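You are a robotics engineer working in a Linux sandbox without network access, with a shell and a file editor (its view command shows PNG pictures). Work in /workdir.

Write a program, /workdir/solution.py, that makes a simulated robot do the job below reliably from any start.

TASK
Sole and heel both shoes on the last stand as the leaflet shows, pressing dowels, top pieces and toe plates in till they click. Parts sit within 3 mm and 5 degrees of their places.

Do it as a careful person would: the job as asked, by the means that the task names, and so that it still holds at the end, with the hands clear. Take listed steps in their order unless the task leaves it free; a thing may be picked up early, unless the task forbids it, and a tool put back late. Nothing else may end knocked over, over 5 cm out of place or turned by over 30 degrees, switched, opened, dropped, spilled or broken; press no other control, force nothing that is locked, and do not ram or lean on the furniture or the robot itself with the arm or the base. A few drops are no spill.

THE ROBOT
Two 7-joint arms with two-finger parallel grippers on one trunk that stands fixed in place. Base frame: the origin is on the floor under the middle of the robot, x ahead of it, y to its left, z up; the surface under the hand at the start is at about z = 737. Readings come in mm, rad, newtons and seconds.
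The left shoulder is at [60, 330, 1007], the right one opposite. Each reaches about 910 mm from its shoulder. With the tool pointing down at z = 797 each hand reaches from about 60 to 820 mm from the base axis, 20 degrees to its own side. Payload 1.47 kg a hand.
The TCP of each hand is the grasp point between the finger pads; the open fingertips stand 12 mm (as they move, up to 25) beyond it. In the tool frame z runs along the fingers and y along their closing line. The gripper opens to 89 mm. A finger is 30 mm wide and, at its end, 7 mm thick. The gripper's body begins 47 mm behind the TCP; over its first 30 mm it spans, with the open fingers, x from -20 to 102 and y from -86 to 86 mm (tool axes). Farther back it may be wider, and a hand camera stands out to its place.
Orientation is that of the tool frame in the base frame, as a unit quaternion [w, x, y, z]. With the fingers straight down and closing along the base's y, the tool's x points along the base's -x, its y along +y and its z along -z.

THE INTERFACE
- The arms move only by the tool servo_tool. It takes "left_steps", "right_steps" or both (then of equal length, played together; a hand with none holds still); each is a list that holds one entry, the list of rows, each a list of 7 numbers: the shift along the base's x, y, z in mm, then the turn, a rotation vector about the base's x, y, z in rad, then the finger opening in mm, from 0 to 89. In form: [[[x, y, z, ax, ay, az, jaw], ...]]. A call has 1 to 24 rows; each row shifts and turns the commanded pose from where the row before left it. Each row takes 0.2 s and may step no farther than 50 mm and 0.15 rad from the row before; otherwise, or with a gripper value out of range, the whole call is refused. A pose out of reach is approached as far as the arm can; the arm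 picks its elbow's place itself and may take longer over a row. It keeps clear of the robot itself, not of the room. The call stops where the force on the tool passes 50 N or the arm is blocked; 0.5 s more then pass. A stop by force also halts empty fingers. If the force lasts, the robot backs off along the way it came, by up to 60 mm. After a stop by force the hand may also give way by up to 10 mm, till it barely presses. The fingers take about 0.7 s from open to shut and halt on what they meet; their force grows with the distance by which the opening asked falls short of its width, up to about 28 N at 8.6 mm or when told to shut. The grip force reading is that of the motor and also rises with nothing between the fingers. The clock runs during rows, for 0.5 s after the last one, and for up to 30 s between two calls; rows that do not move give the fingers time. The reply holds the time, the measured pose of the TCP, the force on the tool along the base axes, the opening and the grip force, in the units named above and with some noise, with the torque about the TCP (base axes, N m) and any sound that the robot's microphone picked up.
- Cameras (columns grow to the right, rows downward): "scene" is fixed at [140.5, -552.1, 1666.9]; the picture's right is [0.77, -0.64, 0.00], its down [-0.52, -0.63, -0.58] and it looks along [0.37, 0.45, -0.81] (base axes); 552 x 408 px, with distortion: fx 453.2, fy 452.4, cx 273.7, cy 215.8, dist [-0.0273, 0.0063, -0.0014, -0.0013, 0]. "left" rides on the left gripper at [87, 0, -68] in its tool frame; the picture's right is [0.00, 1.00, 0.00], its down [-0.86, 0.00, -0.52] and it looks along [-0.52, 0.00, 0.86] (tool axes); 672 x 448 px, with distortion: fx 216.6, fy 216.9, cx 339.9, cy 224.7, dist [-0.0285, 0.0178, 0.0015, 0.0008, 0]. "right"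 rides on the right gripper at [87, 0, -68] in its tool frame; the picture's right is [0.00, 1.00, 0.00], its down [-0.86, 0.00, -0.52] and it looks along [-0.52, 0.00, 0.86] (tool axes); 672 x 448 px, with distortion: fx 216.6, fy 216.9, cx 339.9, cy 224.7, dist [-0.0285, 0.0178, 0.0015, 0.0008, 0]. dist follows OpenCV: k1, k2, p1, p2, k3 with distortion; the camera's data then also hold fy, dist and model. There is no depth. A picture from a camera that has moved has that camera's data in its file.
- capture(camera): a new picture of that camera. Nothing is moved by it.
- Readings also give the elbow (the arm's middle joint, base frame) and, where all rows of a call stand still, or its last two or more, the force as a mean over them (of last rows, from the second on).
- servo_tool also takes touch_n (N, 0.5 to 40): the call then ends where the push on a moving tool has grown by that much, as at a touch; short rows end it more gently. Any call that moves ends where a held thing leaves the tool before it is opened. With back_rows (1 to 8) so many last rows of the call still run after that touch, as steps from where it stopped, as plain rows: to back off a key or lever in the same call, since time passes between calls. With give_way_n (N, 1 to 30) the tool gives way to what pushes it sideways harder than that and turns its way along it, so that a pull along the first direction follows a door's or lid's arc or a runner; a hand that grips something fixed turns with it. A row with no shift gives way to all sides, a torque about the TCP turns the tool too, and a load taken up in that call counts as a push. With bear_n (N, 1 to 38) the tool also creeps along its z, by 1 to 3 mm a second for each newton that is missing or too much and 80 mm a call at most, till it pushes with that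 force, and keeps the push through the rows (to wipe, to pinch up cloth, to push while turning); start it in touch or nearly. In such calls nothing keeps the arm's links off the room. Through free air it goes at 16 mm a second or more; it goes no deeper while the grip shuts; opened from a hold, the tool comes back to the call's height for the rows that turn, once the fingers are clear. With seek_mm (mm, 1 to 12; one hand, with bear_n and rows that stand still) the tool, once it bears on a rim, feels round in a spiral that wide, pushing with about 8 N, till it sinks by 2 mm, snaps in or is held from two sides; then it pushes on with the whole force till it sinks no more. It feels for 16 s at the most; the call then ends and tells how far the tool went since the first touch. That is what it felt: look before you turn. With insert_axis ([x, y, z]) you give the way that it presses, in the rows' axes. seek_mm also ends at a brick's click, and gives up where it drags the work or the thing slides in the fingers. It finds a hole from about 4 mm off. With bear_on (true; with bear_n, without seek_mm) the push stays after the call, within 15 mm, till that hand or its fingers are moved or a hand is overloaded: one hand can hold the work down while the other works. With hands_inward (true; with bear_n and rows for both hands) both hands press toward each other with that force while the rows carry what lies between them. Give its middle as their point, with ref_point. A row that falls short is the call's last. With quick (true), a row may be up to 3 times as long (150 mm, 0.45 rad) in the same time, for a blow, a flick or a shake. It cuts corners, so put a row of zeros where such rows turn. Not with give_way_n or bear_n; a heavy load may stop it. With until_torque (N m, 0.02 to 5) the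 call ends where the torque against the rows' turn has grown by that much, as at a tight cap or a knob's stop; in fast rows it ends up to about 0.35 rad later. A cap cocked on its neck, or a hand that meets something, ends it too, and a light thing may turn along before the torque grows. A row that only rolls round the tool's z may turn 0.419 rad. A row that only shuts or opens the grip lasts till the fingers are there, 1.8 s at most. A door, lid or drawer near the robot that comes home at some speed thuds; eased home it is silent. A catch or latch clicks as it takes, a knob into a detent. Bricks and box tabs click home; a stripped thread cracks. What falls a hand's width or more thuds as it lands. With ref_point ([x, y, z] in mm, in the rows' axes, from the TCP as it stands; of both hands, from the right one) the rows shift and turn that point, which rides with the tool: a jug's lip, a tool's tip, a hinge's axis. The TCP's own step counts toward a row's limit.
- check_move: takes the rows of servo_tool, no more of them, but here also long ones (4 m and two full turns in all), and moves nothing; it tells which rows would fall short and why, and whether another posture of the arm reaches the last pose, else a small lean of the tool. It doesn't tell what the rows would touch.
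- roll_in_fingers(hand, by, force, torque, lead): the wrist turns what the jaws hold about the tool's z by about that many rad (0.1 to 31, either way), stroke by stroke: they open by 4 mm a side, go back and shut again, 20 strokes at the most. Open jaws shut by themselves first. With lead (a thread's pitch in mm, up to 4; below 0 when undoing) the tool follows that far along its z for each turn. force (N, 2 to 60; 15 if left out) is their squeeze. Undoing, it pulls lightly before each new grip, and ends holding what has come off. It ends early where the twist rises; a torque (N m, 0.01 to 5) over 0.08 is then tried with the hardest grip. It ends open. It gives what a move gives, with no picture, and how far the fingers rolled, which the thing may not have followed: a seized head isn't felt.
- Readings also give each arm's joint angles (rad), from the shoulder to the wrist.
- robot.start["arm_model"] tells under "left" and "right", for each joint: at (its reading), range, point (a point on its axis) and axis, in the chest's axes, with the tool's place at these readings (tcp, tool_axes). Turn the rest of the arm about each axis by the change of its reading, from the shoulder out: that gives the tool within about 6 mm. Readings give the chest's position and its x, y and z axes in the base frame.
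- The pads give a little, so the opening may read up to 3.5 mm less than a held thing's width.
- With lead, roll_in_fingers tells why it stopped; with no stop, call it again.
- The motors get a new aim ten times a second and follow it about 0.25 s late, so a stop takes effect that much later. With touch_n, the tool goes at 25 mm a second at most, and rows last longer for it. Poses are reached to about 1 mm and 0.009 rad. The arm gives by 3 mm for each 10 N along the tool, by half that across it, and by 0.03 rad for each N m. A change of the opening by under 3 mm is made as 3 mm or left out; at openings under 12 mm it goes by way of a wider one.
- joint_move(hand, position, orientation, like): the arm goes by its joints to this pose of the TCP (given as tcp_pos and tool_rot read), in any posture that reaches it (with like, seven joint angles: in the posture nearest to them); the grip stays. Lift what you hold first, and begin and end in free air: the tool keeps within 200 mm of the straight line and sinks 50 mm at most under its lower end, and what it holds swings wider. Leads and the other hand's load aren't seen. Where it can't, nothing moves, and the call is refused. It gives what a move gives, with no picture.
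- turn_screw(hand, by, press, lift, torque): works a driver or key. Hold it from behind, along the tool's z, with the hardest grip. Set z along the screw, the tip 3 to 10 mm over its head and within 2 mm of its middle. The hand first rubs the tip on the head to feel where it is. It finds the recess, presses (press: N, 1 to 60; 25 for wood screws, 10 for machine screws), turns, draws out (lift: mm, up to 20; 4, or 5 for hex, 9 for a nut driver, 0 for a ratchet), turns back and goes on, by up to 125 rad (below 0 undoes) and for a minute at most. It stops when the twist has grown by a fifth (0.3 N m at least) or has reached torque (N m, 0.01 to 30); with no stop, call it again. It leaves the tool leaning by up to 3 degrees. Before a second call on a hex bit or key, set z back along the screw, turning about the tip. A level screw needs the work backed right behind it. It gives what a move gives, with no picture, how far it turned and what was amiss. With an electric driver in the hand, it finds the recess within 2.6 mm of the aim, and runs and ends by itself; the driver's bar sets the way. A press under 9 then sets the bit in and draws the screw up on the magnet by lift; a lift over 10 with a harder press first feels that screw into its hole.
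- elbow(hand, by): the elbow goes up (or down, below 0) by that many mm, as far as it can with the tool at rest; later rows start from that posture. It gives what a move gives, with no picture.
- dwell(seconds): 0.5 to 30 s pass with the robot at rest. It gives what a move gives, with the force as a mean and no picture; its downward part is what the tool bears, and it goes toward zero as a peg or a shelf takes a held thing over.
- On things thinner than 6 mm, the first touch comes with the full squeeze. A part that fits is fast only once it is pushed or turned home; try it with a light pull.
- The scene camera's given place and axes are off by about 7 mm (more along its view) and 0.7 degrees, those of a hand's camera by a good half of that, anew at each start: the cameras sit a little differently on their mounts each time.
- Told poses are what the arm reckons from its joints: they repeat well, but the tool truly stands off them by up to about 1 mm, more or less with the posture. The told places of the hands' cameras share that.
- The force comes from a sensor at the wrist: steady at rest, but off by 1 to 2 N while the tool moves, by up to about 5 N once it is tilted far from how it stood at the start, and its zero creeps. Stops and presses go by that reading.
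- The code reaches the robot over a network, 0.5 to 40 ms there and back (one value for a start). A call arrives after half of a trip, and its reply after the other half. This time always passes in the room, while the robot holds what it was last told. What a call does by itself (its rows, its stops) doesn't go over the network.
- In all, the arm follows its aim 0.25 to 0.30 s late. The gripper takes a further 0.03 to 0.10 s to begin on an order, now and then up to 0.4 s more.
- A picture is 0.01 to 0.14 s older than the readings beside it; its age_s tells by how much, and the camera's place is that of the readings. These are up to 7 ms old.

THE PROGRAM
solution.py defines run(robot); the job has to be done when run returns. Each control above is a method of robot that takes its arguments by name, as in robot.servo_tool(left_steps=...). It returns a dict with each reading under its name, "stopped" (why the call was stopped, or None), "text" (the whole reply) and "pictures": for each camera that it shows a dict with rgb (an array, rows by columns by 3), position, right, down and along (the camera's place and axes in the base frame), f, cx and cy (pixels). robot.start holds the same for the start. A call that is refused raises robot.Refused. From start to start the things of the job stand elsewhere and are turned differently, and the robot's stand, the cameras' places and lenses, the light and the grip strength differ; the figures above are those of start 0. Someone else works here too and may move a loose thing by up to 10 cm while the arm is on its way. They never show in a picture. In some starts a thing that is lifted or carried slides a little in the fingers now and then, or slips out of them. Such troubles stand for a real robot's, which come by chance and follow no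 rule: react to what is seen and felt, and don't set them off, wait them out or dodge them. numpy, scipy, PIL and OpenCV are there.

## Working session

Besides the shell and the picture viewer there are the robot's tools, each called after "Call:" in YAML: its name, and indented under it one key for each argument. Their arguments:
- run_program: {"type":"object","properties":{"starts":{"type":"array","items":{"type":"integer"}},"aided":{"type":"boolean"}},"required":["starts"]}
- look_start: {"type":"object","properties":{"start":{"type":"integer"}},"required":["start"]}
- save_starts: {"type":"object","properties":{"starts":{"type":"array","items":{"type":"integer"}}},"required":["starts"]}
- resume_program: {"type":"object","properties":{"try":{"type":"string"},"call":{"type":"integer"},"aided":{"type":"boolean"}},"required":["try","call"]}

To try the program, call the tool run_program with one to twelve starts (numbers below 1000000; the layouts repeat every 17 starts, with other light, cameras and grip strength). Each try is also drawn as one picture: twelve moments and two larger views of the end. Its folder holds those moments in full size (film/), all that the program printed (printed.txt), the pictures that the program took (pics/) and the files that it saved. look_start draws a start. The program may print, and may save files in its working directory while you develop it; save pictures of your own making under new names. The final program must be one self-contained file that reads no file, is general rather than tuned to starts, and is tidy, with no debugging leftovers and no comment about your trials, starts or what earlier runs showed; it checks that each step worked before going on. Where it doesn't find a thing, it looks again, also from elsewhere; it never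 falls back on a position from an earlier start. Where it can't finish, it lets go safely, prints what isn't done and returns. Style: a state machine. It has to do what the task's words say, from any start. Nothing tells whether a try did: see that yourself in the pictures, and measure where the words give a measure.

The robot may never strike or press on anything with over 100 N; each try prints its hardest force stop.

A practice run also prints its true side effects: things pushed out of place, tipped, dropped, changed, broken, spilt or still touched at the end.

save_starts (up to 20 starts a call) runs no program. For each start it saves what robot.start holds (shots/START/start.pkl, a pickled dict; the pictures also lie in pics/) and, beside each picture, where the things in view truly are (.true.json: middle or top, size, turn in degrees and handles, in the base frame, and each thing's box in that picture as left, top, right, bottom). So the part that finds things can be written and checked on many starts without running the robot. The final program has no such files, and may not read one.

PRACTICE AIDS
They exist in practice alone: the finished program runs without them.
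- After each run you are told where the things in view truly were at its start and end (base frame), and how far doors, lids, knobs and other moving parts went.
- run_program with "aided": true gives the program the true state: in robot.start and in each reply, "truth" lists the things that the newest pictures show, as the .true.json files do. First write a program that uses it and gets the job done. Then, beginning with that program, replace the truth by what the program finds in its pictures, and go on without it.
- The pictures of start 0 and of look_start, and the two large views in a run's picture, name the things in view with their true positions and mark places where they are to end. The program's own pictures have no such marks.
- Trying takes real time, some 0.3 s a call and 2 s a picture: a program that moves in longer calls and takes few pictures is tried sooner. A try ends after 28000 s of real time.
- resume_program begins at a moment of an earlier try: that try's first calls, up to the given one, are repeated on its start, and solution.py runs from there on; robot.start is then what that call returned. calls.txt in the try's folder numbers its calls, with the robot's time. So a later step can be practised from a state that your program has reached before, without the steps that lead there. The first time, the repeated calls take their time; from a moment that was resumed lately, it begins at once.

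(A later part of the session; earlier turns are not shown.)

```bash
cd /workdir && cat src/d_arm.py
```

```text
# ---------------------------------------------------------------- the arms

DOWN = frame(roll=180)                    # the fingers point down and the camera is ahead of them
CAMERA = np.array([87.0, 0.0, -68.0])     # in the tool's axes
UPPER_ARM, FOREARM, WRIST_OFFSET, HAND_LENGTH = 297.7, 351.2, 76.0, 247.0
FOREARM_KINK = np.radians(12.75)
FULL_STRETCH = 644.0
EASY_POSTURE = [0.0, -0.5, 0.0, 2.1, 0.0, 1.4, 0.0]
WIDE_OPEN = 89.0
PUSHES = (14, 26, 38, 42, 45, 48, 48)
GIVE = (0.25, 0.7)                        # how far each newton on the tool moves it outward and up

Posture = namedtuple("Posture", "elbow wrist ahead stretch bend")


class Setback(Exception):
    """A step did not work out and has to be taken up afresh."""


@functools.lru_cache(maxsize=None)
def hand_balls(opening):
    """Balls (x, y, z, radius) in the tool's axes that cover the fingers, gripper and camera."""
    half, tip = opening / 2, tip_reach(opening)
    side = np.r_[grid((-13, -6, 0, 6, 13), (half + 2, half + 5.5), (tip - 2, tip - 9), (2,)),
                 grid((-10, 0, 10), (half + 5.5,), (tip - 20, tip - 32), (6,)),
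                 grid((-8, 8), (half + 10,), (tip - 49,), (12,)),
                 grid((-9, 9), (half + 24, half + 37.5), (tip - 65,), (9,)),
                 grid((-5, 5), (half + 27,), (tip - 82,), (13,)),
                 grid((-17, 17), (12, 38), (-54,), (12,)),
                 [(0, 24, -72, 30), (0, 16, -98, 33), (0, 10, -125, 36), (0, 42, -160, 13),
                  (86, 8, -84, 22), (-43, 6, -92, 19), (-43, 6, -108, 19)]]
    middle = np.r_[[(55, 0, -108, 15)], grid((0,), (0,), np.arange(-250, -149, 25), (40,))]
    return np.r_[side, side * [1, -1, 1, 1], middle]


class Link:
    """The robot, with its latest readings and the clicks heard so far."""

    def __init__(self, robot):
        self.robot, self.readings, self.clicks = robot, robot.start, 0

    def call(self, control, **arguments):
        try:
            reply = getattr(self.robot, control)(**arguments)
        except self.robot.Refused as refusal:
            raise Setback(refusal) from refusal
        self.clicks += any(sound in str(reply.get("heard")) for sound in ("snap", "click"))
        self.readings = {**self.readings, **reply}
        return reply


class Arm:
    """One arm with its gripper and camera."""

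    def __init__(self, link, side):
        self.link, self.side = link, side
        start = link.robot.start
        self.shoulder = np.add(start["chest position"], start["arm_model"][side]["point"][0])
        self.grey = bench_tone(start["pictures"][side]["rgb"])
        self.jaw = WIDE_OPEN
        self.aim = self.tool              # where the rows sent so far have led the tool
        self.load = 0                     # how hard the tool was last told to push
        self.fix = np.eye(4)
        self.stand = None                 # the stand's pose as this arm reckons it

    def reading(self, name):
        return np.array(self.link.readings[f"{self.side}_{name}"], float)

    @property
    def tool(self):
        rotation = Rotation.from_quat(np.roll(self.reading("tool_rot"), -1)).as_matrix()
        return pose_of(rotation, self.reading("tcp_pos"))

    @property
    def opening(self):
        return float(self.reading("opening"))

    def posture(self, tool):
        """How the arm stands, with its elbow up, to bring the tool to this pose."""
        axis = tool[:3, 2]
        wrist = flange = tool[:3, 3] - HAND_LENGTH * axis
        ahead = unit((flange - self.shoulder) * [1, 1, 0])
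        for _ in range(3):
            wrist = flange - WRIST_OFFSET * ahead
            stretch, along = norm(wrist - self.shoulder), unit(wrist - self.shoulder)
            cosine = np.clip((UPPER_ARM ** 2 - FOREARM ** 2 + stretch ** 2) / (2 * stretch * UPPER_ARM), -1, 1)
            over = unit(UP - along[2] * along)
            elbow = self.shoulder + UPPER_ARM * (cosine * along + np.sqrt(1 - cosine ** 2) * over)
            fall = np.arctan2((elbow - wrist) @ over, (wrist - elbow) @ along) + FOREARM_KINK
            forearm = np.cos(fall) * along - np.sin(fall) * over
            ahead = unit(forearm - (forearm @ axis) * axis)
        under = -np.sin(fall) * along - np.cos(fall) * over
        downward = unit(axis - (axis @ forearm) * forearm) @ under
        bend = angle_between(forearm, axis) * np.interp(downward, (-0.8, 0.4), (0, 1))
        return Posture(elbow, wrist, ahead, stretch, bend)

    def twist(self, tool):
        """The angle of the last joint at this pose."""
        ahead = self.posture(tool).ahead
        return np.degrees(np.arctan2(-ahead @ tool[:3, 1], ahead @ tool[:3, 0]))

    def strain(self, tool):
        """How awkward a pose is for the arm; infinite where it is out of reach."""
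        posture, twist = self.posture(tool), abs(self.twist(tool))
        across = MIRROR[self.side] * posture.wrist[1]
        if not 205 < posture.stretch < FULL_STRETCH or twist > 160 or posture.bend < 18 or across > 230:
            return np.inf
        return (max(0, posture.stretch - 625, 8 * (posture.stretch - 637), 0.2 * (260 - posture.stretch))
                + max(0.03 * twist, 0.4 * (twist - 105)) + max(0, 30 - posture.bend))

    def outward(self, tool):
        return unit((tool[:3, 3] - self.shoulder) * [1, 1, 0])

    def within_reach(self, tool):
        """The pose, drawn toward the shoulder as far as it must be."""
        return shifted(tool, -1.1 * max(0, self.posture(tool).stretch - FULL_STRETCH + 3) * self.outward(tool))

    def balls(self, tool, opening):
        """The middles and radii of balls that cover the hand and the forearm."""
        hand, posture = hand_balls(round(opening)), self.posture(tool)
        forearm = np.linspace(posture.wrist, posture.elbow, 5)
        return np.r_[apply(tool, hand[:, :3]), forearm], np.r_[hand[:, 3], [60] * 5]

    def sweep(self, start, goal):
        """Poses from start to goal along which the last joint stays within its range."""
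        joint = MIRROR[self.side] * np.degrees(self.reading("joint angles")[-1])
        twists = joint + (self.twist(start) - joint + 180) % 360 - 180, self.twist(goal)
        count = int(max(norm(goal[:3, 3] - start[:3, 3]) / 40, abs(twists[1] - twists[0]) / 15)) + 1
        poses = []
        for share in np.arange(1, count) / count:
            pose = turned(start, share * swing(start[:3, 2], goal[:3, 2]), start[:3, 3])
            pose = self.within_reach(shifted(pose, share * (goal[:3, 3] - start[:3, 3])))
            poses.append(pose @ frame(yaw=np.interp(share, (0, 1), twists) - self.twist(pose)))
        return poses + [goal]

    def move(self, poses, step=32.0, rest=0, **options):
        """Take the tool through the poses and let it rest; gives the reason if it was stopped."""
        path = [self.aim]
        for a, b in zip(path + poses, poses):
            count = int(max(norm(b[:3, 3] - a[:3, 3]) / step, norm(turn_vector(b @ inverse(a))) / 7.5)) + 1
            path += [blend(a, b, (i + 1) / count) for i in range(count)]
        path = path[1:] + path[-1:] * rest
        most = 16 if step > 30 else 24
        while path:
            count = int(np.ceil(len(path) / np.ceil(len(path) / most))) if step > 30 else most
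            leg, path = path[:count], path[count:]
            rows = [np.r_[b[:3, 3] - a[:3, 3], np.radians(turn_vector(b @ inverse(a))), self.jaw].tolist()
                    for a, b in zip([self.aim] + leg, leg)]
            reply = self.link.call("servo_tool", **{self.side + "_steps": [rows]}, **options)
            self.aim = leg[-1]
            if reply["stopped"] or "bear_n" in options or "out of reach" in reply["text"]:
                self.aim = self.tool
                return reply["stopped"] or ("the arm fell short" if path else None)
            if path and step > 30:
                self.raise_elbow()
        return None

    def miss(self, goal):
        """How far the fingertips are from where they would be at the goal."""
        tips = grid((-15, 15), (-15, 15), (20,))
        return norm(apply(self.tool, tips) - apply(goal, tips)).mean()

    def settle(self, goal, **options):
        """Lower the tool to a pose close by, again and again till it stands there exactly."""
        for _ in range(5):
            self.aim = blend(self.aim, self.tool, 0.6)
            stopped = self.move([shifted(goal, 2.5 * UP), goal], step=5, rest=1, **options)
            if stopped or self.miss(goal) < 0.5:
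                return stopped
        return None

    def bear(self, force):
        """Push straight down on what the tool touches, giving way to all sides."""
        self.load = force
        if force <= 38:
            return self.move([], rest=10, bear_n=force, give_way_n=1, insert_axis=[0, 0, -1])
        excess = self.reading("contact_force") - force * UP
        return self.move([shifted(self.aim, 0.5 * excess)], step=1.0, rest=2)

    def push_till_click(self):
        """Push harder and harder; give up where the fingertips slip off."""
        start = self.tool
        for force in PUSHES:
            if self.link.clicks or self.miss(start) > 11 or self.bear(force):
                return

    def draw_back(self, height):
        """Raise the tool, and take back in the same row what the arm has given under a push."""
        tool = self.tool
        self.aim = shifted(tool, -self.load * (GIVE[0] * self.outward(tool) + GIVE[1] * UP))
        self.move([self.within_reach(shifted(tool, height * UP))], step=49.9 if self.load > 3 else 10, rest=1)
        self.aim, self.load = self.tool, 0

    def grip(self, width):
        self.jaw = max(width - 12, 0.0)
        self.move([], rest=5)

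    def let_go(self, opening):
        """Ease the grip off before the fingers move, so that the part doesn't spring."""
        openings = [*np.arange(max(self.jaw + 4, 12), opening - 3, 4.0), opening, opening]
        self.link.call("servo_tool", **{self.side + "_steps": [[[0.0] * 6 + [float(o)] for o in openings]]})
        self.jaw = opening

    def raise_elbow(self):
        """Bring the elbow back over the arm where it has swung out to a side."""
        posture, elbow = self.posture(self.tool), self.reading("elbow")
        planes = np.cross([elbow, posture.elbow] - self.shoulder, posture.wrist - self.shoulder)
        if angle_between(*planes) > 14:
            self.link.call("elbow", hand=self.side, by=float(posture.elbow[2] - elbow[2] + 5))

    def unwind(self, goal):
        """Go by the joints to a pose in free air, and into an easy posture."""
        orientation = np.roll(Rotation.from_matrix(goal[:3, :3]).as_quat(), 1)
        self.link.call("joint_move", hand=self.side, position=goal[:3, 3].tolist(),
                       orientation=orientation.tolist(), like=EASY_POSTURE)

    def view(self, picture, obstacles=None):
        return View(picture, self.fix, self.grey, self.tool, self.opening, obstacles)

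    def look(self, obstacles=None):
        return self.view(self.link.call("capture", camera=self.side)["pictures"][self.side], obstacles)
```

```bash
cd /workdir && cat src/e_bench.py
```

```text
# ---------------------------------------------------------------- the bench, and planning on it

LEANS = (0, 8, -8, 16, -16, 24, -24, 32, -32, 40, -40, 48, -48, 56, -56)
LOOKOUTS = ((-45, 55, -55), (-45, -55, -55), (0, 55, -70), (0, -55, -70), (-60, 0, -90), (0, 0, -70))
CHANCE = np.random.default_rng(0)

# How the tool sits on a grip: at the part's underside or not, turned about its z, leaning about
# the closing line, and rolled so that one finger reaches deeper than the other.
Manner = namedtuple("Manner", "under turn lean roll", defaults=[0])
# An arm's grip on a part, with the tool's pose in the part's axes.
Take = namedtuple("Take", "arm grip manner tool")
# A way to move a part: a take, the opening with which to come and go, and the part's pose where
# it is picked and where it is put.
Hold = namedtuple("Hold", "cost part arm grip manner tool opening pick put")
# Where a part of some shape may lie, and from how far to look there.
Lead = namedtuple("Lead", "shape point distance")


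class Part:
    def __init__(self, shape, pose):
        self.shape, self.pose = shape, pose

    @property
    def centre(self):
        return self.shape.centre(self.pose)


def shoe_on(stand, side):
    return stand @ frame(y=-MIRROR[side] * SHOE_SPACING / 2)


class Bench:
    """Where things are, as far as they have been seen."""

    def __init__(self, stand):
        self.stand, self.leaflet, self.mats = stand, None, {}
        self.loose, self.fitted, self.leads = [], [], []

    @property
    def level(self):
        return self.stand[2, 3] - SHOE_HEIGHT

    def boxes(self):
        foot = self.stand @ frame(z=-SHOE_HEIGHT)
        boxes = [box(foot, *corners) for corners in ROOM_BLOCKS]
        for side in MIRROR:
            shoe = shoe_on(self.stand, side)
            boxes += sole_boxes(shoe, MIRROR[side], 32)
            boxes += [box(shoe, (x0, -y, -10), (x1, y, -depth)) for x0, x1, y, depth in SHOE_BLOCKS]
        for side, mat in self.mats.items():
            boxes += [box(mat, (x0, MIRROR[side] * y0, -20), (x1, MIRROR[side] * y1, z))
                      for x0, x1, y0, y1, z in MAT_BLOCKS]
        if self.leaflet is not None:
            boxes.append(box(self.leaflet, LEAFLET.low - 12 * UP, LEAFLET.high))
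        return boxes + [b for part in self.fitted for b in part.shape.boxes(part.pose)]

    def fixtures(self):
        return Obstacles(self.boxes())

    def obstacles(self, but=None):
        return Obstacles(self.boxes() + [b for part in self.loose if part is not but
                                         for b in part.shape.boxes(part.pose)])

    def locate(self, shape, views, near, radius):
        """The things of a shape that a pair of views shows round a point, the surest first."""
        sightings = []
        if isinstance(shape, Solid):
            fixtures = self.fixtures()
            for spot in solid_spots(shape, views):
                for guess in solid_guesses(shape, views, spot) if norm((spot - near)[:2]) < radius else []:
                    seen = fit_resting(shape, views, guess, 3)
                    if (fixtures.distance(apply(seen.pose, shape.core)).min() > -3
                            and apply(seen.pose, shape.cloud)[:, 2].min() > self.level - 5):
                        sightings.append(seen._replace(
                            quality=seen.quality + 0.4 * (cover(shape, views, seen.pose) - 0.5)))
        else:
            plane = frame(*near[:2], near[2] + shape.thick / 2)
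            for view in views:
                for guess in sheet_guesses(shape, view, plane, radius, np.arange(0, 360, 10), 3):
                    guess = fit(shape, [view], guess, [15, 15, 12, 4, 4, 15], shape.radius / 8 + 2)
                    if guess.quality > 0.35:
                        guess = fit(shape, views, guess.pose, [15] * 6, 5)
                        sightings.append(fit_resting(shape, views, guess.pose, 3))
        found = []
        for sighting in sorted(sightings, key=lambda s: -s.quality):
            part = Part(shape, sighting.pose)
            part.q = sighting.quality, sighting.seen  # DEBUG
            if sighting.quality > 0.78 and sighting.seen > 0.4 and all(
                    norm(part.centre - other.centre) > 20 for other in found):
                found.append(part)
        return found

    def note_parts(self, shapes, views, near, radius):
        """Add the parts that the views show, and leads to small ones that they only hint at."""

        def distinct(part, other):
            small = isinstance(part.shape, Solid) and isinstance(other.shape, Solid)
            return norm(part.centre - other.centre) > (20 if small else 5 if other in self.fitted else 14)

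        for shape in sorted(shapes, key=lambda s: -s.radius):
            for view in views:
                view.obstacles = self.obstacles() if isinstance(shape, Solid) else self.fixtures()
            for part in self.locate(shape, views, near, radius):
                if all(distinct(part, other) for other in self.loose + self.fitted):
                    self.loose.append(part)
            if shape is TOE_PLATE:
                self.leads += [Lead(shape, point, 180) for view in views
                               for point in patches(shape, view) if norm(point - near) < radius]

    def note_mat(self, side):
        """Find a mat from the parts on their rests; its empty rests are leads."""

        def empty(mat):
            places = [(shape, shape.centre(mat @ pose)) for shape, pose in mat_places(side)]
            return [Lead(shape, point, 200) for shape, point in places
                    if not any(part.shape is shape and norm(part.centre - point) < 9 for part in self.loose)]

        mats = [part.pose @ inverse(pose) for part in self.loose
                for shape, pose in mat_places(side) if shape is part.shape]
        mats = [frame(*mat[:2, 3], self.level, yaw_of(mat)) for mat in mats]
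        mat = min(mats, key=lambda m: len(empty(m)), default=None)
        if mat is not None and len(empty(mat)) < 6:
            self.mats[side] = mat
            self.leads += empty(mat)

    def note_leaflet(self, views):
        seen = fit(LEAFLET, views, leaflet_guess(views, self.level), [20, 20, 2, 2, 2, 6], 20)
        if seen.quality > 0.7 and seen.seen > 0.25:
            self.leaflet = seen.pose


def clearance(arm, tool, opening, obstacles, load=None):
    """The least gap between the obstacles and the hand with its load (points in the tool's axes)."""
    middles, radii = arm.balls(tool, opening)
    gap = (obstacles.distance(middles) - radii).min()
    return gap if load is None else min(gap, obstacles.distance(apply(tool, load)).min())


def route(arm, goal, obstacles, load):
    """The lowest way to the goal that clears the obstacles, and whether it is a tight one."""

    def gaps(poses):
        """The positions along a path, and the room that the hand has at each."""
        path = [blend(a, b, share) for a, b in zip(poses, poses[1:])
                for share in np.linspace(0, 1, int(norm(b[:3, 3] - a[:3, 3]) / 15) + 2)[1:]]
        return np.array(path)[:, :3, 3], np.array([clearance(arm, pose, opening, obstacles, load) for pose in path])

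    def margin(poses, wanted=14):
        """How much room is to spare along a path; less is wanted near its ends."""
        positions, room = gaps(poses)
        near_ends = np.min(end_room.clip(max=6) - 2 + 0.08 * norm(positions[:, None] - ends), 1)
        return np.min(room - near_ends.clip(max=wanted))

    def way_out(pose):
        """The pose, or the nearest one beside or behind it, from which the hand can rise."""
        ways = [-pose[:3, 2]] + [apply(frame(yaw=yaw), (1, 0, 0.05)) for yaw in range(0, 360, 45)]
        choices = []
        for shift in [0] + [far * way for far in (25, 55, 90, 140) for way in ways]:
            beside = arm.within_reach(shifted(pose, shift)) if choices else pose
            choices.append((margin([pose, beside, raised(beside, pose[2, 3] + 200)], 5), beside))
            if choices[-1][0] >= 0:
                break
        return max(choices, key=lambda choice: choice[0])[1]

    def raised(pose, z):
        return arm.within_reach(shifted(pose, max(z - pose[2, 3], 0) * UP))

    start, opening = arm.tool, arm.jaw if load is None else arm.opening
    first, last = start, goal
    ends, end_room = (values[[0, -1]] for values in gaps([start, start, goal]))
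    best = arm.sweep(start, goal)
    spare = margin([start] + best)
    if spare < 0:
        first, last = way_out(start), way_out(goal)
        for z in max(start[2, 3], goal[2, 3]) + np.arange(0, 230, 25):
            over = raised(first, z)
            path = [first, over] + arm.sweep(over, raised(last, z)) + [last, goal]
            room = margin([start] + path)
            if room > min(spare + 1.5, 0):
                best, spare = path, room
            if spare >= 0 or z > arm.shoulder[2] + 60:
                break
    return best, first is not start or last is not goal or gaps([start] + best)[1].min() < 4


def open_side(point, obstacles):
    """The direction, as near the vertical as may be, from which what is round a point is in sight."""
    points = point + grid((-25, 0, 25), (-25, 0, 25), (14,))
    directions = [apply(frame(yaw=yaw, pitch=lean), UP) for lean in (0, 20, 35, 50) for yaw in range(0, 360, 45)]
    return min(directions, key=lambda direction: np.sum(obstacles.free_share(point + 180 * direction, points) < 1))


def viewpoint(arm, point, eye, obstacles):
    """The easiest pose of the tool in which its camera looks at a point from about eye."""
    choices = []
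    for yaw, off, lift in itertools.product(range(0, 360, 30), (10, 25, 40), (0, 50, 100)):
        tool = frame(yaw=yaw) @ DOWN
        sight = apply(tool @ frame(pitch=-off), UP)
        tool = turned(tool, swing(sight, point - eye - lift * UP), np.zeros(3))
        wanted = shifted(tool, eye + lift * UP - apply(tool, CAMERA))
        tool = arm.within_reach(wanted)
        cost = (arm.strain(tool) + 0.5 * (2 * abs(off - 25) + lift + norm(tool[:3, 3] - wanted[:3, 3]))
                + 0.3 * (180 - tilt_of(tool)) + 0.05 * abs(arm.twist(tool) - arm.twist(arm.tool)))
        choices.append((cost, tool))
    for cost, tool in sorted(choices, key=lambda c: c[0]):
        if cost < np.inf and clearance(arm, tool, WIDE_OPEN, obstacles) > 20:
            return tool
    return None


def lookout(hold, obstacles):
    """A free pose of the tool beside a hold, from which the part is in sight, if there is one."""
    arm, points = hold.arm, apply(hold.pick, hold.part.shape.inner)
    for room, shift in itertools.product((10, 4), LOOKOUTS):
        tool = arm.within_reach(hold.pick @ hold.tool @ frame(*shift))
        if (arm.strain(tool) < np.inf and clearance(arm, tool, hold.opening, obstacles) > room
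                and np.mean(obstacles.free_share(apply(tool, CAMERA), points) > 0.9) > 0.7):
            return tool
    return None


@functools.lru_cache(maxsize=None)
def tool_on(shape, grip, manner):
    """The tool's pose in a part's axes for a grip."""
    rotation = frame(pitch=manner.lean) @ DOWN
    pad = apply(rotation, grid(np.arange(-15, 15.1), (0,), tip_reach(grip.width) - np.arange(0, 38, 0.5)))
    depth = pad[:, 2].min() + grip.bite - pad[:, 2]
    middle = pad[(depth > 0) & (depth < shape.thick), 0].mean()
    face = frame(*grip.at, pitch=grip.pitch) @ (shape.overturn if manner.under else frame())
    sunk = abs(np.sin(np.radians(manner.roll))) * grip.width / 2
    return (face @ frame(z=-sunk, yaw=grip.yaw - 90 + manner.turn, roll=manner.roll)
            @ shifted(rotation, [-middle, 0, -grip.bite - pad[:, 2].min()]))


def takes_by(grips, arms, part, rolls=(0,)):
    """All the ways in which the tools can sit on these grips of a part."""
    under = all(tilt_of(part.pose @ twin) > 110 for twin in part.shape.twins)
    manners = [Manner(under, *angles) for angles in itertools.product((0, 180), LEANS, rolls)]
    return [Take(arm, grip, manner, tool_on(part.shape, grip, manner))
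            for arm, grip, manner in itertools.product(arms, grips, manners)]


def makeshift_takes(arms, part, obstacles):
    """Takes of a part that lies in a tight place: good enough to move it, but not to fit it."""
    points = apply(part.pose, part.shape.cloud)

    def pinch(yaw, lean, roll, aside, bite):
        """The tool's pose, and the line between the two points of contact in its axes."""
        attitude = frame(yaw=yaw, roll=roll) @ frame(pitch=lean) @ DOWN
        local = points @ attitude[:3, :3]
        a, b = (np.average(local, 0, np.exp(5 * (y - y.max()))) for y in (-local[:, 1], local[:, 1]))
        depth = max(a[2], b[2]) + bite - tip_reach(min(b[1] - a[1], WIDE_OPEN))
        return attitude @ frame((a[0] + b[0]) / 2 + aside, (a[1] + b[1]) / 2, depth), b - a

    def trouble(x, arm):
        tool, line = pinch(*x)
        posture, skew = arm.posture(tool), angle_between(line, np.array([0, 1, 0]))
        gap = min(clearance(arm, shifted(tool, 2.5 * UP), min(line[1] + more, WIDE_OPEN), obstacles)
                  for more in (0, 13))
        excess = (3 - gap, 3 * (posture.stretch - FULL_STRETCH + 0.5), 22 - posture.bend, line[1] - 72,
                  abs(arm.twist(tool)) - 150, 0.5 * (skew - 25), abs(x[3]) + abs(line[0]) / 2 - 13.5)
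        return 10 * np.maximum(excess, 0).sum() + 0.5 * skew + abs(x - [0, 0, 0, 0, 4]) @ [0, 0.3, 0.5, 0.7, 3]

    bounds = np.array([(-270, 270), (-60, 60), (-15, 15), (-13, 13), (2.5, 8)])
    tries = CHANCE.uniform(*bounds.T, (1200, 5))
    for arm in arms:
        for x in sorted(tries, key=functools.partial(trouble, arm=arm))[:8]:
            best = minimize(trouble, x, (arm,), "Nelder-Mead", bounds=bounds, options={
                "maxfev": 350, "initial_simplex": np.r_[[x], x - np.diag(4 * np.sign(x - bounds.mean(1)))]})
            tool, line = pinch(*best.x)
            if best.fun < 100:
                grip = Grip(None, round(best.x[0] % 360 / 45), 0, line[1], 6.0, best.fun)
                yield Take(arm, grip, Manner(False, 0, 0), inverse(part.pose) @ tool)


def ways_to_hold(takes, part, obstacles, puts):
    """The ways to bring a part, by one of the takes, to one of the poses puts."""

    def easiest(poses):
        choices = [(np.inf, None)]
        for pose in (pose @ twin for pose in poses for twin in (shape.twins if grip.width else [frame()])):
            tilt = 180 - tilt_of(pose @ tool)
            strain = arm.strain(pose @ tool) if tilt < 66 else np.inf
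            if strain == np.inf:
                continue
            gap = min(clearance(arm, shifted(pose @ tool, 2.5 * UP), jaw, obstacles) for jaw in (opening, grip.width))
            if gap > -1.5:
                room = clearance(arm, pose @ tool @ frame(z=-14), opening, obstacles)
                slant = angle_between(apply(pose @ tool, CAMERA) - shape.centre(pose), UP)
                choices.append((strain + 0.3 * tilt + 10 * max(0, 1 - gap) + 4 * max(0, 8 - room)
                                + 0.6 * max(0, slant - 55), pose))
        return min(choices, key=lambda choice: choice[0])

    shape = part.shape
    for arm, grip, manner, tool in takes:
        opening = grip.width + (8 if shape in SOLES.values() else 13)
        pick_cost, pick = easiest([part.pose])
        put_cost, put = easiest([] if pick is None else puts)
        if put is not None:
            cost = (grip.cost + 0.6 * abs(manner.lean) + 3 * abs(manner.roll) + pick_cost + put_cost
                    + 0.1 * abs(part.centre[1] - put[1, 3])
                    + 0.08 * (abs(part.centre[1] - arm.shoulder[1]) + abs(put[1, 3] - arm.shoulder[1])))
            yield Hold(cost, part, arm, grip, manner, tool, opening, pick, put)


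def cost_to_fit(arms, part, obstacles, entry):
    holds = ways_to_hold(takes_by(part.shape.grips, arms, part), part, obstacles, [entry])
    return min((hold.cost for hold in holds), default=np.inf)


def stopovers(arms, part, obstacles, entry, spots):
    """The poses in which to set a part down on one of the spots, so that it is then easy to fit."""
    shape = part.shape
    rest, *others = {TOE_PLATE: (49, 62, 75), DOWEL: (90,)}.get(
        shape, (0, 70, -70) if tilt_of(part.pose) > 90 else (0,))
    choices = []
    for spot in spots:
        costs = [cost_to_fit(arms, Part(shape, shape.lying(spot, yaw, rest)), obstacles, entry)
                 for yaw in range(-15, 330, 30)]
        choices += zip(np.maximum(costs, np.roll(costs, -1)), itertools.repeat(spot), range(0, 360, 30))
    least = min(cost for cost, _, _ in choices)
    return [shifted(shape.lying(spot, yaw, pitch), 8 * (shape is TOE_PLATE) * UP)
            for cost, spot, yaw in choices if cost < least + 45 for pitch in (rest, *others)]


def ways_to_slide(arms, part, obstacles, entry):
    """The ways to push a sheet by its edge, with shut fingers, to where it is easy to take."""
    shape = part.shape
    for yaw in range(0, 360, 90):
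        way, aside = frame(yaw=yaw)[:3, :2].T
        pose = shifted(part.pose, 40 * (part.pose[:3, :3] @ way) * [1, 1, 0])
        if (obstacles.distance(apply(pose, shape.cloud) + 5 * UP).min() < -3
                or cost_to_fit(arms, Part(shape, pose), obstacles, entry) > 130):
            continue
        for off in (0, -0.16, 0.16):
            edge = shape.rim[np.argmin(unit(shape.rim - shape.middle - off * shape.radius * aside) @ way)]
            paddle = Grip(tuple(edge - 17 * way), yaw + 90, 0, 0.0, shape.thick + 1.5, 100 * abs(off))
            takes = [take for take in takes_by([paddle], arms, part)
                     if 0 <= (-take.manner.lean if take.manner.turn else take.manner.lean) <= 32]
            yield from ways_to_hold(takes, part, obstacles, [pose])
```

```bash
cd /workdir && sed -n 1,300p src/f_job.py
```

```text
# ---------------------------------------------------------------- the job

# A step of the leaflet on one shoe: the part's place in the shoe's axes, how far it slides along
# its z to get there, and whether it has to click.
Step = namedtuple("Step", "side shape place entry clicks")

# Where to look for a missing part: a point in the stand's axes, and the camera's lean from there.
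SEARCH_ROUND = [
    ((130, 90, -115), (0, 1.2)), ((130, -90, -115), (0, -1.2)), ((60, 450, -115), (0, 0)),
    ((60, -450, -115), (0, 0)), ((300, 130, -115), (0, 0)), ((260, -200, -115), (0, 0)),
    ((-40, 200, -115), (0, 0)), ((-40, -200, -115), (0, 0)), ((270, 420, -115), (0, 0)),
    ((220, -450, -115), (0, 0)), ((-40, 0, -115), (-0.4, 0)), ((210, 0, -115), (0.7, 0)),
    ((100, 0, 12), (0, 0)), ((130, 280, -110), (0, 0)), ((110, -280, -110), (0, 0))]
MOST_SETBACKS = 9                         # in any one step


def leaflet_steps():
    """Every step, on both shoes before the next; the shoes take turns to be first."""

    def stages(side):
        toe = frame(TOE_HOLE[0], MIRROR[side] * TOE_HOLE[1], RISE + 9)
        return [[Step(side, SHANK, frame(87, 0, rise(87), pitch=-SLOPE), 3.5, False)],
                [Step(side, CORKS[side], frame(z=RISE), 4.0, False)],
                [Step(side, DOWEL, frame(x, 0, 7), 13.0, True) for x in DOWEL_HOLES],
                [Step(side, SOLES[side], frame(z=5), 27.0, False)],
                [Step(side, DARK_LIFT, frame(z=11), 22.0, False)],
                [Step(side, PALE_LIFT, frame(z=17), 16.0, False)],
                [Step(side, DARK_LIFT, frame(z=23), 10.0, False)],
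                [Step(side, TOP_PIECE, frame(z=32), 4.5, True)],
                [Step(side, TOE_PLATE, toe, 12.0, True)]]

    steps = []
    for number, (right, left) in enumerate(zip(stages("right"), stages("left"))):
        steps += left + right if number % 2 else right + left
    return steps


class Job:
    """The state machine: each state is a method that returns the next state."""

    def __init__(self, robot):
        self.link = Link(robot)
        self.arms = {side: Arm(self.link, side) for side in ("left", "right")}
        self.steps = leaflet_steps()
        self.bench = self.arm = self.hold = None
        self.errand = None                # what is to be done with the part once it is gripped
        self.held = None                  # the pose of the part in the tool's axes
        self.place = None                 # where it is to be inserted, in the shoe's axes
        self.target = None                # the same in the base frame, as last seen
        self.failures = []                # the hold of each setback in this step
        self.visited = []                 # the eye points from which its part has been looked for
        self.unsurveyed = []              # the sides of the bench that have to be looked over
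        self.wary = False                 # whether the last way was barred
        self.presses = 0

    def run(self, state):
        while state:
            try:
                state = state()
            except Setback as setback:
                print("Setback:", setback)
                state = self.recover

    # -- helpers

    @property
    def step(self):
        return self.steps[0]

    @property
    def part(self):
        return self.hold.part

    @property
    def shoe(self):
        return shoe_on(self.arm.stand, self.step.side)

    @property
    def normal(self):
        return (self.shoe @ self.step.place)[:3, 2]

    @property
    def entry(self):
        """The pose down to which the part is brought in the fingers."""
        return self.shoe @ self.step.place @ frame(z=min(self.step.entry, 7) - 1)

    @property
    def soled(self):
        return any(part.shape is SOLES[self.step.side] for part in self.bench.fitted)

    def loose(self, shape):
        return [part for part in self.bench.loose if part.shape is shape]

    def missing(self):
        """The shapes of which fewer are known than needed."""
        needed = [step.shape for step in self.steps]
        return [shape for shape in dict.fromkeys(needed) if len(self.loose(shape)) < needed.count(shape)]

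    def holding(self):
        """Whether the part is in the fingers; in a makeshift grip it may have turned to a narrower side."""
        if self.held is None:
            return False
        grip = self.hold.grip
        return (grip.width - 5.5 if grip.at else 3) < self.arm.opening < grip.width + 3.5

    def times_failed(self, hold):
        return sum((other.arm, other.grip[:3], other.manner[:2]) == (hold.arm, hold.grip[:3], hold.manner[:2])
                   for other in self.failures if other)

    def travel(self, goal, arm=None, step=32.0):
        arm = arm or self.arm
        carrying = arm is self.arm and self.held is not None
        load = apply(self.held, self.part.shape.cloud[::3]) if carrying else None
        obstacles = self.bench.obstacles(self.part if carrying else None)
        for _ in range(3):
            arm.aim = arm.tool
            poses, tight = route(arm, goal, obstacles, load)
            if tight: print("tight")  # DEBUG
            stopped = arm.move(poses, step, rest=1, **({"touch_n": 10} if tight or self.wary else {}))
            push = arm.reading("contact_force")
            self.wary = bool(stopped) or norm(push) > 8
            if norm(push) > 8:
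                arm.move([shifted(arm.tool, 15 * unit(push))])
                raise Setback("the hand has met something")
            if step > 30:
                arm.raise_elbow()
            if stopped and "fell short" not in stopped:
                raise Setback(stopped)
            if arm.miss(goal) < 8:
                return
        rest = self.rest_pose(arm)
        arm.move([arm.within_reach(shifted(arm.tool, max(rest[2, 3] - arm.tool[2, 3], 0) * UP))], touch_n=6)
        if clearance(arm, arm.tool, arm.jaw, obstacles, load) > 70:
            arm.unwind(rest)
        raise Setback("the arm does not get there")

    def rest_pose(self, arm):
        return frame(*arm.shoulder[:2] + [310, -110 * MIRROR[arm.side]], self.bench.level + 290) @ DOWN

    def park(self, arm):
        self.travel(self.rest_pose(arm), arm)

    def use(self, arm):
        if self.arm not in (None, arm):
            self.park(self.arm)
        self.arm = arm

    def look(self):
        return self.arm.look(self.bench.fixtures())

    def scan(self, point, distance, direction=UP):
        """Two views of a point from either side of a direction, or none where the arm can't."""
        arm = self.arm
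        aside = unit(np.cross(UP, point - arm.shoulder + 1e4 * direction))
        tools = [viewpoint(arm, point, point + distance * unit(direction + way * aside),
                           self.bench.obstacles()) for way in (-0.25, 0.25)]
        if any(tool is None for tool in tools):
            return []
        arm.jaw, views = WIDE_OPEN, []
        for tool in sorted(tools, key=lambda t: norm(t[:3, 3] - arm.tool[:3, 3])):
            self.travel(tool)
            views.append(self.look())
        return views

    def next_lookout(self):
        """The point and the eye of the next look for the step's part: leads first, then a round."""
        bench, shape = self.bench, self.step.shape
        known = [part for part in bench.loose + bench.fitted if part.shape is shape]
        leads = ((lead.point, lead.point + lead.distance * open_side(lead.point, bench.fixtures()))
                 for lead in bench.leads if lead.shape is shape
                 and all(norm(lead.point - part.centre) > 25 for part in known))
        rounds = (apply(bench.stand, [point, point + distance * unit(np.r_[lean, 1.0])])
                  for distance in (230, 300) for point, lean in SEARCH_ROUND)
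        for point, eye in itertools.chain(leads, rounds):
            if all(norm(eye - other) > 45 for other in self.visited):
                return point, eye
        return None

    def errands(self, part):
        """What may be done with a part, the shortest detour first: its cost, its kind and the ways."""
        shape, entry, arms, obstacles = part.shape, self.entry, self.arms.values(), self.bench.obstacles(part)
        takes = takes_by(shape.grips, arms, part)
        yield 0, "insert", ways_to_hold(takes, part, obstacles, [entry])
        if shape is not DOWEL:
            rolled = takes_by(shape.grips, arms, part, (-7, -4, 4, 7))
            yield 40, "insert", ways_to_hold(rolled, part, obstacles, [entry])
        if shape not in SOLES.values():
            ball, heel = self.shoe @ frame(160, 0, RISE + 5 * self.soled), self.shoe @ frame(16, 0, 32)
            stops = stopovers(arms, part, obstacles, entry, [ball, heel] if shape is TOE_PLATE else [ball])
            yield 120, "set down", ways_to_hold(takes, part, obstacles, stops)
            if shape is TOE_PLATE:
                askew = [entry @ frame(yaw=yaw) for yaw in range(45, 360, 45)]
                yield 180, "insert", ways_to_hold(takes, part, obstacles, askew)
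            takes = list(makeshift_takes(arms, part, obstacles))
            yield 180, "set down", ways_to_hold(takes, part, obstacles, stops)
            rest = min(shape.rests, key=lambda pitch: tilt_of(part.pose @ frame(pitch=-pitch)))
            stops = [shifted(shape.lying(ball, yaw, rest), 4 * UP) for yaw in range(0, 360, 45)]
            yield 280, "set down", ways_to_hold(takes, part, obstacles, stops)
        if isinstance(shape, Sheet):
            yield 280, "slide", ways_to_slide(arms, part, obstacles, entry)

    def seen_shoe(self, view, pose):
        """The shoe's pose as a view shows it, in which the part is at the given pose."""
        side, soled = self.step.side, self.soled
        view.hide([apply(pose, self.part.shape.cloud)])
        mark, offset = (SOLES[side], frame(z=5)) if soled else (SHOES[side], frame())
        seen = surest(fit(mark, [view], self.shoe @ offset @ frame(yaw=yaw), [1, 1, 0.6, 0.2, 0.2, 1 if soled else 0.3], 3)
                      for yaw in ((0, -1.5, 1.5) if soled else (0,)))
        return seen.pose @ inverse(offset) if seen.quality > 0.75 and seen.seen > 0.2 else self.shoe

    def lose_part(self):
        """Forget where the part is, and look for it first where it may have fallen."""
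        bench, part = self.bench, self.part
        if self.held is not None:
            part.pose, self.held = self.arm.tool @ self.held, None
        high, low = np.r_[part.centre[:2], bench.stand[2, 3] + 15], np.r_[part.centre[:2], bench.level + 12]
        leads = [Lead(part.shape, low, 200), Lead(part.shape, low, 290)]
        if part.centre[2] > high[2] - 30 and bench.fixtures().distance(high[None]) < 60:
            leads.insert(0, Lead(part.shape, high, 170))
        bench.loose.remove(part)
        bench.leads, self.visited = leads + bench.leads, []

    def let_go(self):
        self.part.pose, self.held = self.arm.tool @ self.held, None
        self.arm.let_go(self.hold.opening)
        self.arm.draw_back(self.hold.grip.bite + 16)

    def lay_down(self, pose):
        """Bring the part over a pose, lower it till it touches, and let it go."""
        arm, goal = self.arm, pose @ inverse(self.held)
        self.travel(arm.within_reach(shifted(goal, 30 * UP)))
        arm.settle(shifted(goal, 20 * UP), touch_n=4)
        arm.move([shifted(goal, -8 * UP)], step=1.5, touch_n=4)
        self.let_go()

    # -- states

    def find_stand(self):
        """Find the shoes in the hand cameras' pictures; where they don't show, look from elsewhere."""
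        sightings = []
        for arm in self.arms.values():
            if self.failures:
                shift = [220 + 25 * len(self.failures), 130 * MIRROR[arm.side], 80]
                arm.move(arm.sweep(arm.tool, shifted(DOWN, arm.shoulder + shift)), rest=1)
            view = arm.look()
            plane = frame(550, 0, arm.shoulder[2] - 140)
            sightings += [fit(STAND, [view], guess, [20, 20, 15, 0.7, 0.7, 8], 14)
                          for guess in sheet_guesses(STAND, view, plane, 330, np.arange(0, 360, 6), 2)]
        best = surest(sightings)
        if best is None or best.quality < 0.65:
            raise Setback("the shoes are not in sight")
        self.bench = Bench(frame(*best.pose[:3, 3], yaw_of(best.pose)))
        self.arm = self.arms["right"]
        return self.calibrate

    def calibrate(self):
        """Look at the shoes from four sides and touch one, to learn how the camera truly sits."""
        arm = next(arm for arm in self.arms.values() if arm.stand is None)
        self.use(arm)
        stand, sightings = self.bench.stand, []
        bearing = np.degrees(np.arctan2(*(stand[:3, 3] - arm.shoulder)[1::-1]))
        arm.jaw = WIDE_OPEN
        for x, y, twist, pitch in ((20, 80, 100, 0), (160, 60, 0, -25), (90, 0, -100, -20), (20, -10, 0, 0)):
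            point = apply(shoe_on(stand, arm.side), (x, MIRROR[arm.side] * y, 0))
            tool = frame(yaw=bearing + MIRROR[arm.side] * twist, pitch=pitch) @ DOWN
            self.travel(arm.within_reach(shifted(tool, point - apply(tool, (10, 0, 125)))))
            view = arm.look()
            seen = fit(STAND, [view], stand, [15, 15, 15, 1, 1, 3], 16)
            seen = fit(STAND, [view], seen.pose, [15, 15, 15, 1, 1, 3], 5)
            if seen.quality > 0.7:
                sightings.append((view, find_edges(view, STAND, seen.pose, 2)))
        if len(sightings) < 3:
            raise Setback("the shoes are not seen well enough")
        arm.fix, stand = calibrate(sightings, arm.fix, stand, None)
        self.bench.stand = stand
        arm.jaw = 0.0
        touch = frame(*apply(shoe_on(stand, arm.side), (15, 0, tip_reach(0))), bearing) @ DOWN
        self.travel(shifted(touch, 9 * UP))
        touched = arm.move([shifted(touch, -8 * UP)], step=1.2, touch_n=3)
        felt = arm.tool[2, 3] - tip_reach(0)
        arm.draw_back(40)
        if not touched:
            raise Setback("the shoe is not felt where it is seen")
        arm.fix, arm.stand = calibrate(sightings, arm.fix, stand, felt)
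        self.bench.stand = arm.stand
        self.unsurveyed.append(arm.side)
        return self.find

    def survey(self):
        """Find the leaflet, the mat and the parts on one side of the bench."""
        side, bench = self.unsurveyed.pop(), self.bench
        self.use(self.arms[side])
        point = apply(bench.stand, (120, -MIRROR[side] * 290, RAIL_HEIGHT - SHOE_HEIGHT))
        views = self.scan(point, 310)
        if views:
            bench.note_leaflet(views)
            bench.note_parts({shape for shape, _ in mat_places(side)} - {DOWEL}, views, point, 330)
            bench.note_mat(side)
            bench.note_parts([DOWEL, TOE_PLATE], views, point, 330)
        return self.find
```

```bash
cd /workdir && sed -n 301,600p src/f_job.py
```

```text
    def find(self):
        if self.unsurveyed:
            return self.survey
        if any(arm.stand is None for arm in self.arms.values()):
            return self.calibrate
        if self.step.shape in self.missing() and self.next_lookout():
            return self.search
        return self.plan if self.loose(self.step.shape) else self.give_up

    def search(self):
        point, eye = self.next_lookout()
        self.visited.append(eye)
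        self.use(min(self.arms.values(), key=lambda arm: norm(eye - arm.shoulder)))
        views = self.scan(point, norm(eye - point), unit(eye - point))
        if views:
            self.bench.note_parts(self.missing(), views, point, 200)
        return self.find

    def plan(self):
        """Choose a part, where to bring it and how to hold it."""
        shape, bench = self.step.shape, self.bench
        parts = self.loose(shape)
        parts = [part for part in parts if part.centre[2] > bench.level + 80] or parts
        best, self.hold = np.inf, None
        for part in parts:
            for detour, errand, holds in self.errands(part):
                for hold in holds if detour < best else []:
                    cost = detour + hold.cost + 40 * self.times_failed(hold)
                    if cost < best:
                        best, self.hold, self.errand = cost, hold, errand
                if best < detour + 110:
                    break
        if self.hold is None:
            for part in parts:
                bench.loose.remove(part)
                bench.leads.insert(0, Lead(shape, part.centre, 170))
            self.visited = []
            raise Setback(f"there is no way to take the {shape.name}")
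        self.part.pose = self.hold.pick
        self.place = self.step.place @ inverse(self.entry) @ self.hold.put
        self.use(self.hold.arm)
        return self.approach

    def approach(self):
        """Look at the part from beside its grip and from just over it."""
        arm, hold, part = self.arm, self.hold, self.part
        obstacles, beside = self.bench.obstacles(part), lookout(hold, self.bench.obstacles())
        if beside is None:
            views = self.scan(part.centre, 170, open_side(part.centre, obstacles)) or [self.look()]
        else:
            arm.jaw = hold.opening
            self.travel(beside)
            views = [arm.look(obstacles)]
        seen = fit(part.shape, views, part.pose, [5, 5, 2, 1, 1, 8], 5)
        if seen.quality > 0.6:
            arm.jaw = hold.opening
            self.travel(arm.within_reach(seen.pose @ hold.tool @ frame(z=-hold.grip.bite - 14)), step=14)
            seen = fit_resting(part.shape, views + [arm.look(obstacles)], seen.pose, 3)
        if seen.quality <= 0.6:
            self.lose_part()
            raise Setback(f"the {part.shape.name} is not where it was")
        part.pose = seen.pose
        if angle_between(seen.pose[:3, 2], hold.pick[:3, 2]) > 20:
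            self.hold = None
            raise Setback(f"the {part.shape.name} does not lie as it seemed to")
        self.hold = hold._replace(pick=seen.pose)
        return self.slide if self.errand == "slide" else self.grasp

    def grasp(self):
        """Grip the part and lift it: straight up, unless something hangs over it."""
        arm, hold = self.arm, self.hold
        if arm.settle(hold.pick @ hold.tool, touch_n=5) and arm.miss(hold.pick @ hold.tool) > 0.6 * hold.grip.bite:
            arm.draw_back(10)
            raise Setback("the fingers do not get round the part")
        self.held = inverse(arm.tool) @ hold.pick
        self.held[1, 3] = inverse(hold.tool)[1, 3]
        arm.grip(hold.grip.width if hold.grip.at else 0)
        if self.holding():
            obstacles = self.bench.obstacles(self.part)
            lifts = [arm.within_reach(shifted(arm.tool @ frame(z=-back), up * UP))
                     for back, up in ((0, 30), (15, 18), (30, 6), (0, 8))]
            arm.move([max(lifts, key=lambda tool: min(2, clearance(arm, tool, arm.opening, obstacles)))], step=8)
        if not self.holding():
            raise Setback("the grip has missed")
        return self.carry

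    def slide(self):
        """Push the part along the bench with shut fingers; its mat may be dragged along."""
        arm, hold, part, bench = self.arm, self.hold, self.part, self.bench
        way = (part.shape.centre(hold.put) - part.centre) * [1, 1, 0]
        arm.grip(0)
        if arm.move([hold.pick @ hold.tool], step=2, touch_n=3):
            arm.draw_back(1)
        arm.move([shifted(arm.aim, way)], step=3, touch_n=10)
        arm.draw_back(20)
        part.pose = shifted(part.pose, way)
        for side, mat in bench.mats.items():
            if norm(mat[:3, 3] - part.centre) < 220 + part.shape.radius:
                bench.loose = [other for other in bench.loose
                               if other is part or abs(apply(inverse(mat), other.centre)).max() > 165]
                self.unsurveyed.append(side)
        return self.start_afresh

    def carry(self):
        if self.errand != "insert":
            return self.set_down
        over = shifted(self.shoe @ self.place, (self.step.entry + 16) * self.normal)
        self.travel(self.arm.within_reach(over @ inverse(self.held)))
        return self.align

    def set_down(self):
        self.lay_down(self.hold.put)
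        return self.start_afresh

    def start_afresh(self):
        self.lose_part()
        self.hold = None
        return self.recover

    def align(self):
        """See how the part sits in the fingers and where its place is, in one picture."""
        arm, shape = self.arm, self.part.shape
        view = self.look()
        if not self.holding():
            raise Setback(f"the {shape.name} has left the fingers")
        if shape is not DOWEL:
            pose, axes = arm.tool @ self.held, arm.tool[:3, :3]
            firm = fit(shape, [view], pose, [0.15, 0.05, 0.15, 0.2, 0.2, 0.6], 1.5, axes)
            slid = surest(fit(shape, [view], shifted(pose, axes @ shift), [4, 0.3, 1.5, 1, 6, 3], 7, axes)
                          for shift in ((0, 0, 0), (0, 0, 3), (-5, 0, 2), (5, 0, 2)))
            seen = firm if firm.quality > slid.quality - 0.12 else slid
            if seen is slid: print("slid", shape.centre(slid.pose) - shape.centre(pose), turn_vector(slid.pose @ inverse(pose)))  # DEBUG
            if seen.quality < 0.5:
                raise Setback(f"the {shape.name} sits badly in the fingers")
            self.held = inverse(arm.tool) @ seen.pose
        self.target = self.seen_shoe(view, arm.tool @ self.held) @ self.place
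        return self.insert

    def insert(self):
        """Lower the part into its place; feel round for the hole where it stays on the rim."""
        arm, step, normal = self.arm, self.step, self.normal
        goal = self.target @ inverse(self.held)
        pegged, enough = step.entry > 4, 7.3 if step.shape is DOWEL else 3.0

        def short():
            return (arm.tool - goal)[:3, 3] @ normal

        def stuck():
            return pegged and short() > enough and self.holding()

        self.link.clicks = self.presses = 0
        arm.settle(shifted(goal, (step.entry + 2.5) * normal), touch_n=6)
        arm.move([shifted(goal, (step.entry - 5) * normal)], step=1, touch_n=4)
        for _ in range(2):
            if stuck():
                arm.move([shifted(goal, -3 * normal)], step=2, touch_n=8)
        if stuck() and short() < step.entry - 2 and step.shape is TOE_PLATE:
            goal = self.shoe @ self.place @ inverse(self.held)    # the pin draws the sole's toe along
            arm.move([shifted(goal, (short() + 1) * normal), shifted(goal, -3 * normal)], step=1, touch_n=8)
            print("drawn", round(short(), 1))  # DEBUG
        if stuck() and short() < step.entry - 2:
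            print("wiggle", round(short(), 1))  # DEBUG
            arm.bear(11)
            arm.bear(1)
        if stuck() and short() > step.entry - 6:
            print("seek", round(short(), 1))  # DEBUG
            arm.move([], rest=3, bear_n=10, seek_mm=5 if short() > step.entry - 2 else 2, insert_axis=(-normal).tolist())
            arm.bear(1)
        print("short", self.part.shape.name, round(short(), 1))  # DEBUG
        if not self.holding() or short() > (0.75 * step.entry if pegged else step.entry + 4):
            arm.draw_back(step.entry + 10)
            raise Setback(f"the {step.shape.name} does not go in")
        return self.release

    def release(self):
        part = self.part
        self.let_go()
        if part.shape is not DOWEL:
            return self.inspect
        if self.hold.grip is not DOWEL.grips[0]:
            part.pose = self.target
            holds = ways_to_hold(takes_by(DOWEL.grips[:1], [self.arm], part), part, self.bench.fixtures(), [part.pose])
            self.hold = min(holds, key=lambda hold: hold.cost, default=self.hold)
            self.target = DOWEL.twin_near(self.target, self.hold.put)
        return self.press

    def inspect(self):
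        """See where the part has come to lie; one that lies far off is taken up again."""
        part, shape = self.part, self.part.shape
        if shape is TOE_PLATE:
            views = self.scan(part.centre, 150) or [self.look()]
            seen = surest(fit(shape, views, self.target @ frame(z=1, yaw=yaw), [2, 2, 2, 0.3, 0.3, 10], 4)
                          for yaw in (0, -15, 15))
        else:
            views = [self.look()]
            seen = fit(shape, views, self.target, [3, 3, 2, 0.3, 0.3, 4], 5)
        self.target = shape.twin_near(self.seen_shoe(views[-1], seen.pose) @ self.step.place, seen.pose)
        print("seen", round(seen.quality, 2), shape.centre(seen.pose) - shape.centre(self.target), turn_vector(seen.pose @ inverse(self.target)))  # DEBUG
        if seen.quality < (0.78 - 0.04 * len(self.failures) if shape is TOE_PLATE else 0.5) and not self.link.clicks:
            self.lose_part()
            raise Setback(f"the {shape.name} is not in its place")
        part.pose = seen.pose
        askew = abs(yaw_of(inverse(self.target) @ seen.pose))
        if shape is TOE_PLATE and askew > 2.0 + 0.3 * len(self.failures):
            self.hold = None
            raise Setback(f"the {shape.name} sits askew")
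        return self.press

    def press(self):
        """Press the part home with the fingertips, and feel how high it stands."""
        arm, part, hold, clicks = self.arm, self.part, self.hold, self.step.clicks
        spread = 0.0 if clicks else max(hold.grip.width - 18, 0)
        home = self.target @ tool_on(part.shape, hold.grip._replace(width=spread, bite=0.1), hold.manner._replace(roll=0))

        def height():
            return (arm.tool - home)[:3, 3] @ self.normal

        if height() < 8:
            arm.draw_back(14 - height())
        arm.jaw = spread
        if arm.miss(home) > 35 or norm(turn_vector(home @ inverse(arm.tool))) > 15:
            self.travel(arm.within_reach(shifted(home, 18 * UP)))
        arm.move([shifted(home, 14 * UP)], rest=4)
        arm.aim = blend(arm.aim, arm.tool, 0.8)
        arm.move([shifted(home, -6 * UP)], step=2, touch_n=4)
        print("before", round(height(), 1))  # DEBUG
        if clicks and height() > -2:
            arm.push_till_click()
            if arm.load: print("pressed", self.link.clicks, arm.load, round(height(), 1))  # DEBUG
        elif height() > 1.2:
            dragged = self.target @ inverse(part.pose) @ arm.tool
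            dragged = shifted(dragged, (arm.tool - dragged)[2, 3] * UP)
            spiral = [shifted(dragged, apply(frame(yaw=yaw), (1.5 + yaw / 340, 0, 0))) for yaw in range(0, 720, 45)]
            arm.load = 3 + 4 * self.presses
            arm.move([dragged, *spiral, dragged], step=3, bear_n=arm.load, insert_axis=[0, 0, -1])
            print("rubbed", round(height(), 1))  # DEBUG
        felt = height()
        arm.draw_back(14)
        if (self.link.clicks and felt < 2.2) if clicks else felt < 1.2:
            return self.next_step
        self.presses += 1
        if felt < -2:
            self.lose_part()
        if felt < -2 or self.presses > 2:
            raise Setback(f"the {part.shape.name} does not go home")
        arm.jaw = hold.opening
        arm.move([arm.within_reach(shifted(home, 22 * UP))], rest=3)
        return self.press if part.shape is DOWEL else self.inspect

    def next_step(self):
        self.part.pose = self.shoe @ self.step.place
        self.bench.loose.remove(self.part)
        self.bench.fitted.append(self.part)
        self.steps.pop(0)
        self.hold, self.failures, self.visited = None, [], []
        return self.find if self.steps else self.finish

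    def recover(self):
        """Go on from where a setback has left things."""
        self.failures.append(self.hold)
        if len(self.failures) > MOST_SETBACKS:
            return self.give_up
        if self.holding():
            if self.times_failed(self.hold) % 2 == 0:
                self.hold, self.errand = self.hold._replace(put=self.hold.pick), "set down"
            return self.carry
        if self.held is not None:
            self.let_go()
            self.lose_part()
        self.hold = None
        return self.find if self.bench else self.find_stand

    def give_up(self):
        print("Not done:", ", ".join(f"{step.shape.name} ({step.side} shoe)" for step in self.steps))
        if self.holding():
            with contextlib.suppress(Setback):
                self.lay_down(self.hold.pick)
        if self.holding():
            with contextlib.suppress(Setback):
                self.arm.aim = self.arm.tool
                self.arm.move([shifted(self.arm.tool, -200 * UP)], step=4, touch_n=4)
                self.let_go()
        return self.finish

    def finish(self):
        with contextlib.suppress(Setback):
            if self.arm:
                self.park(self.arm)
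        return None


def run(robot):
    job = Job(robot)
    job.run(job.find_stand)
```

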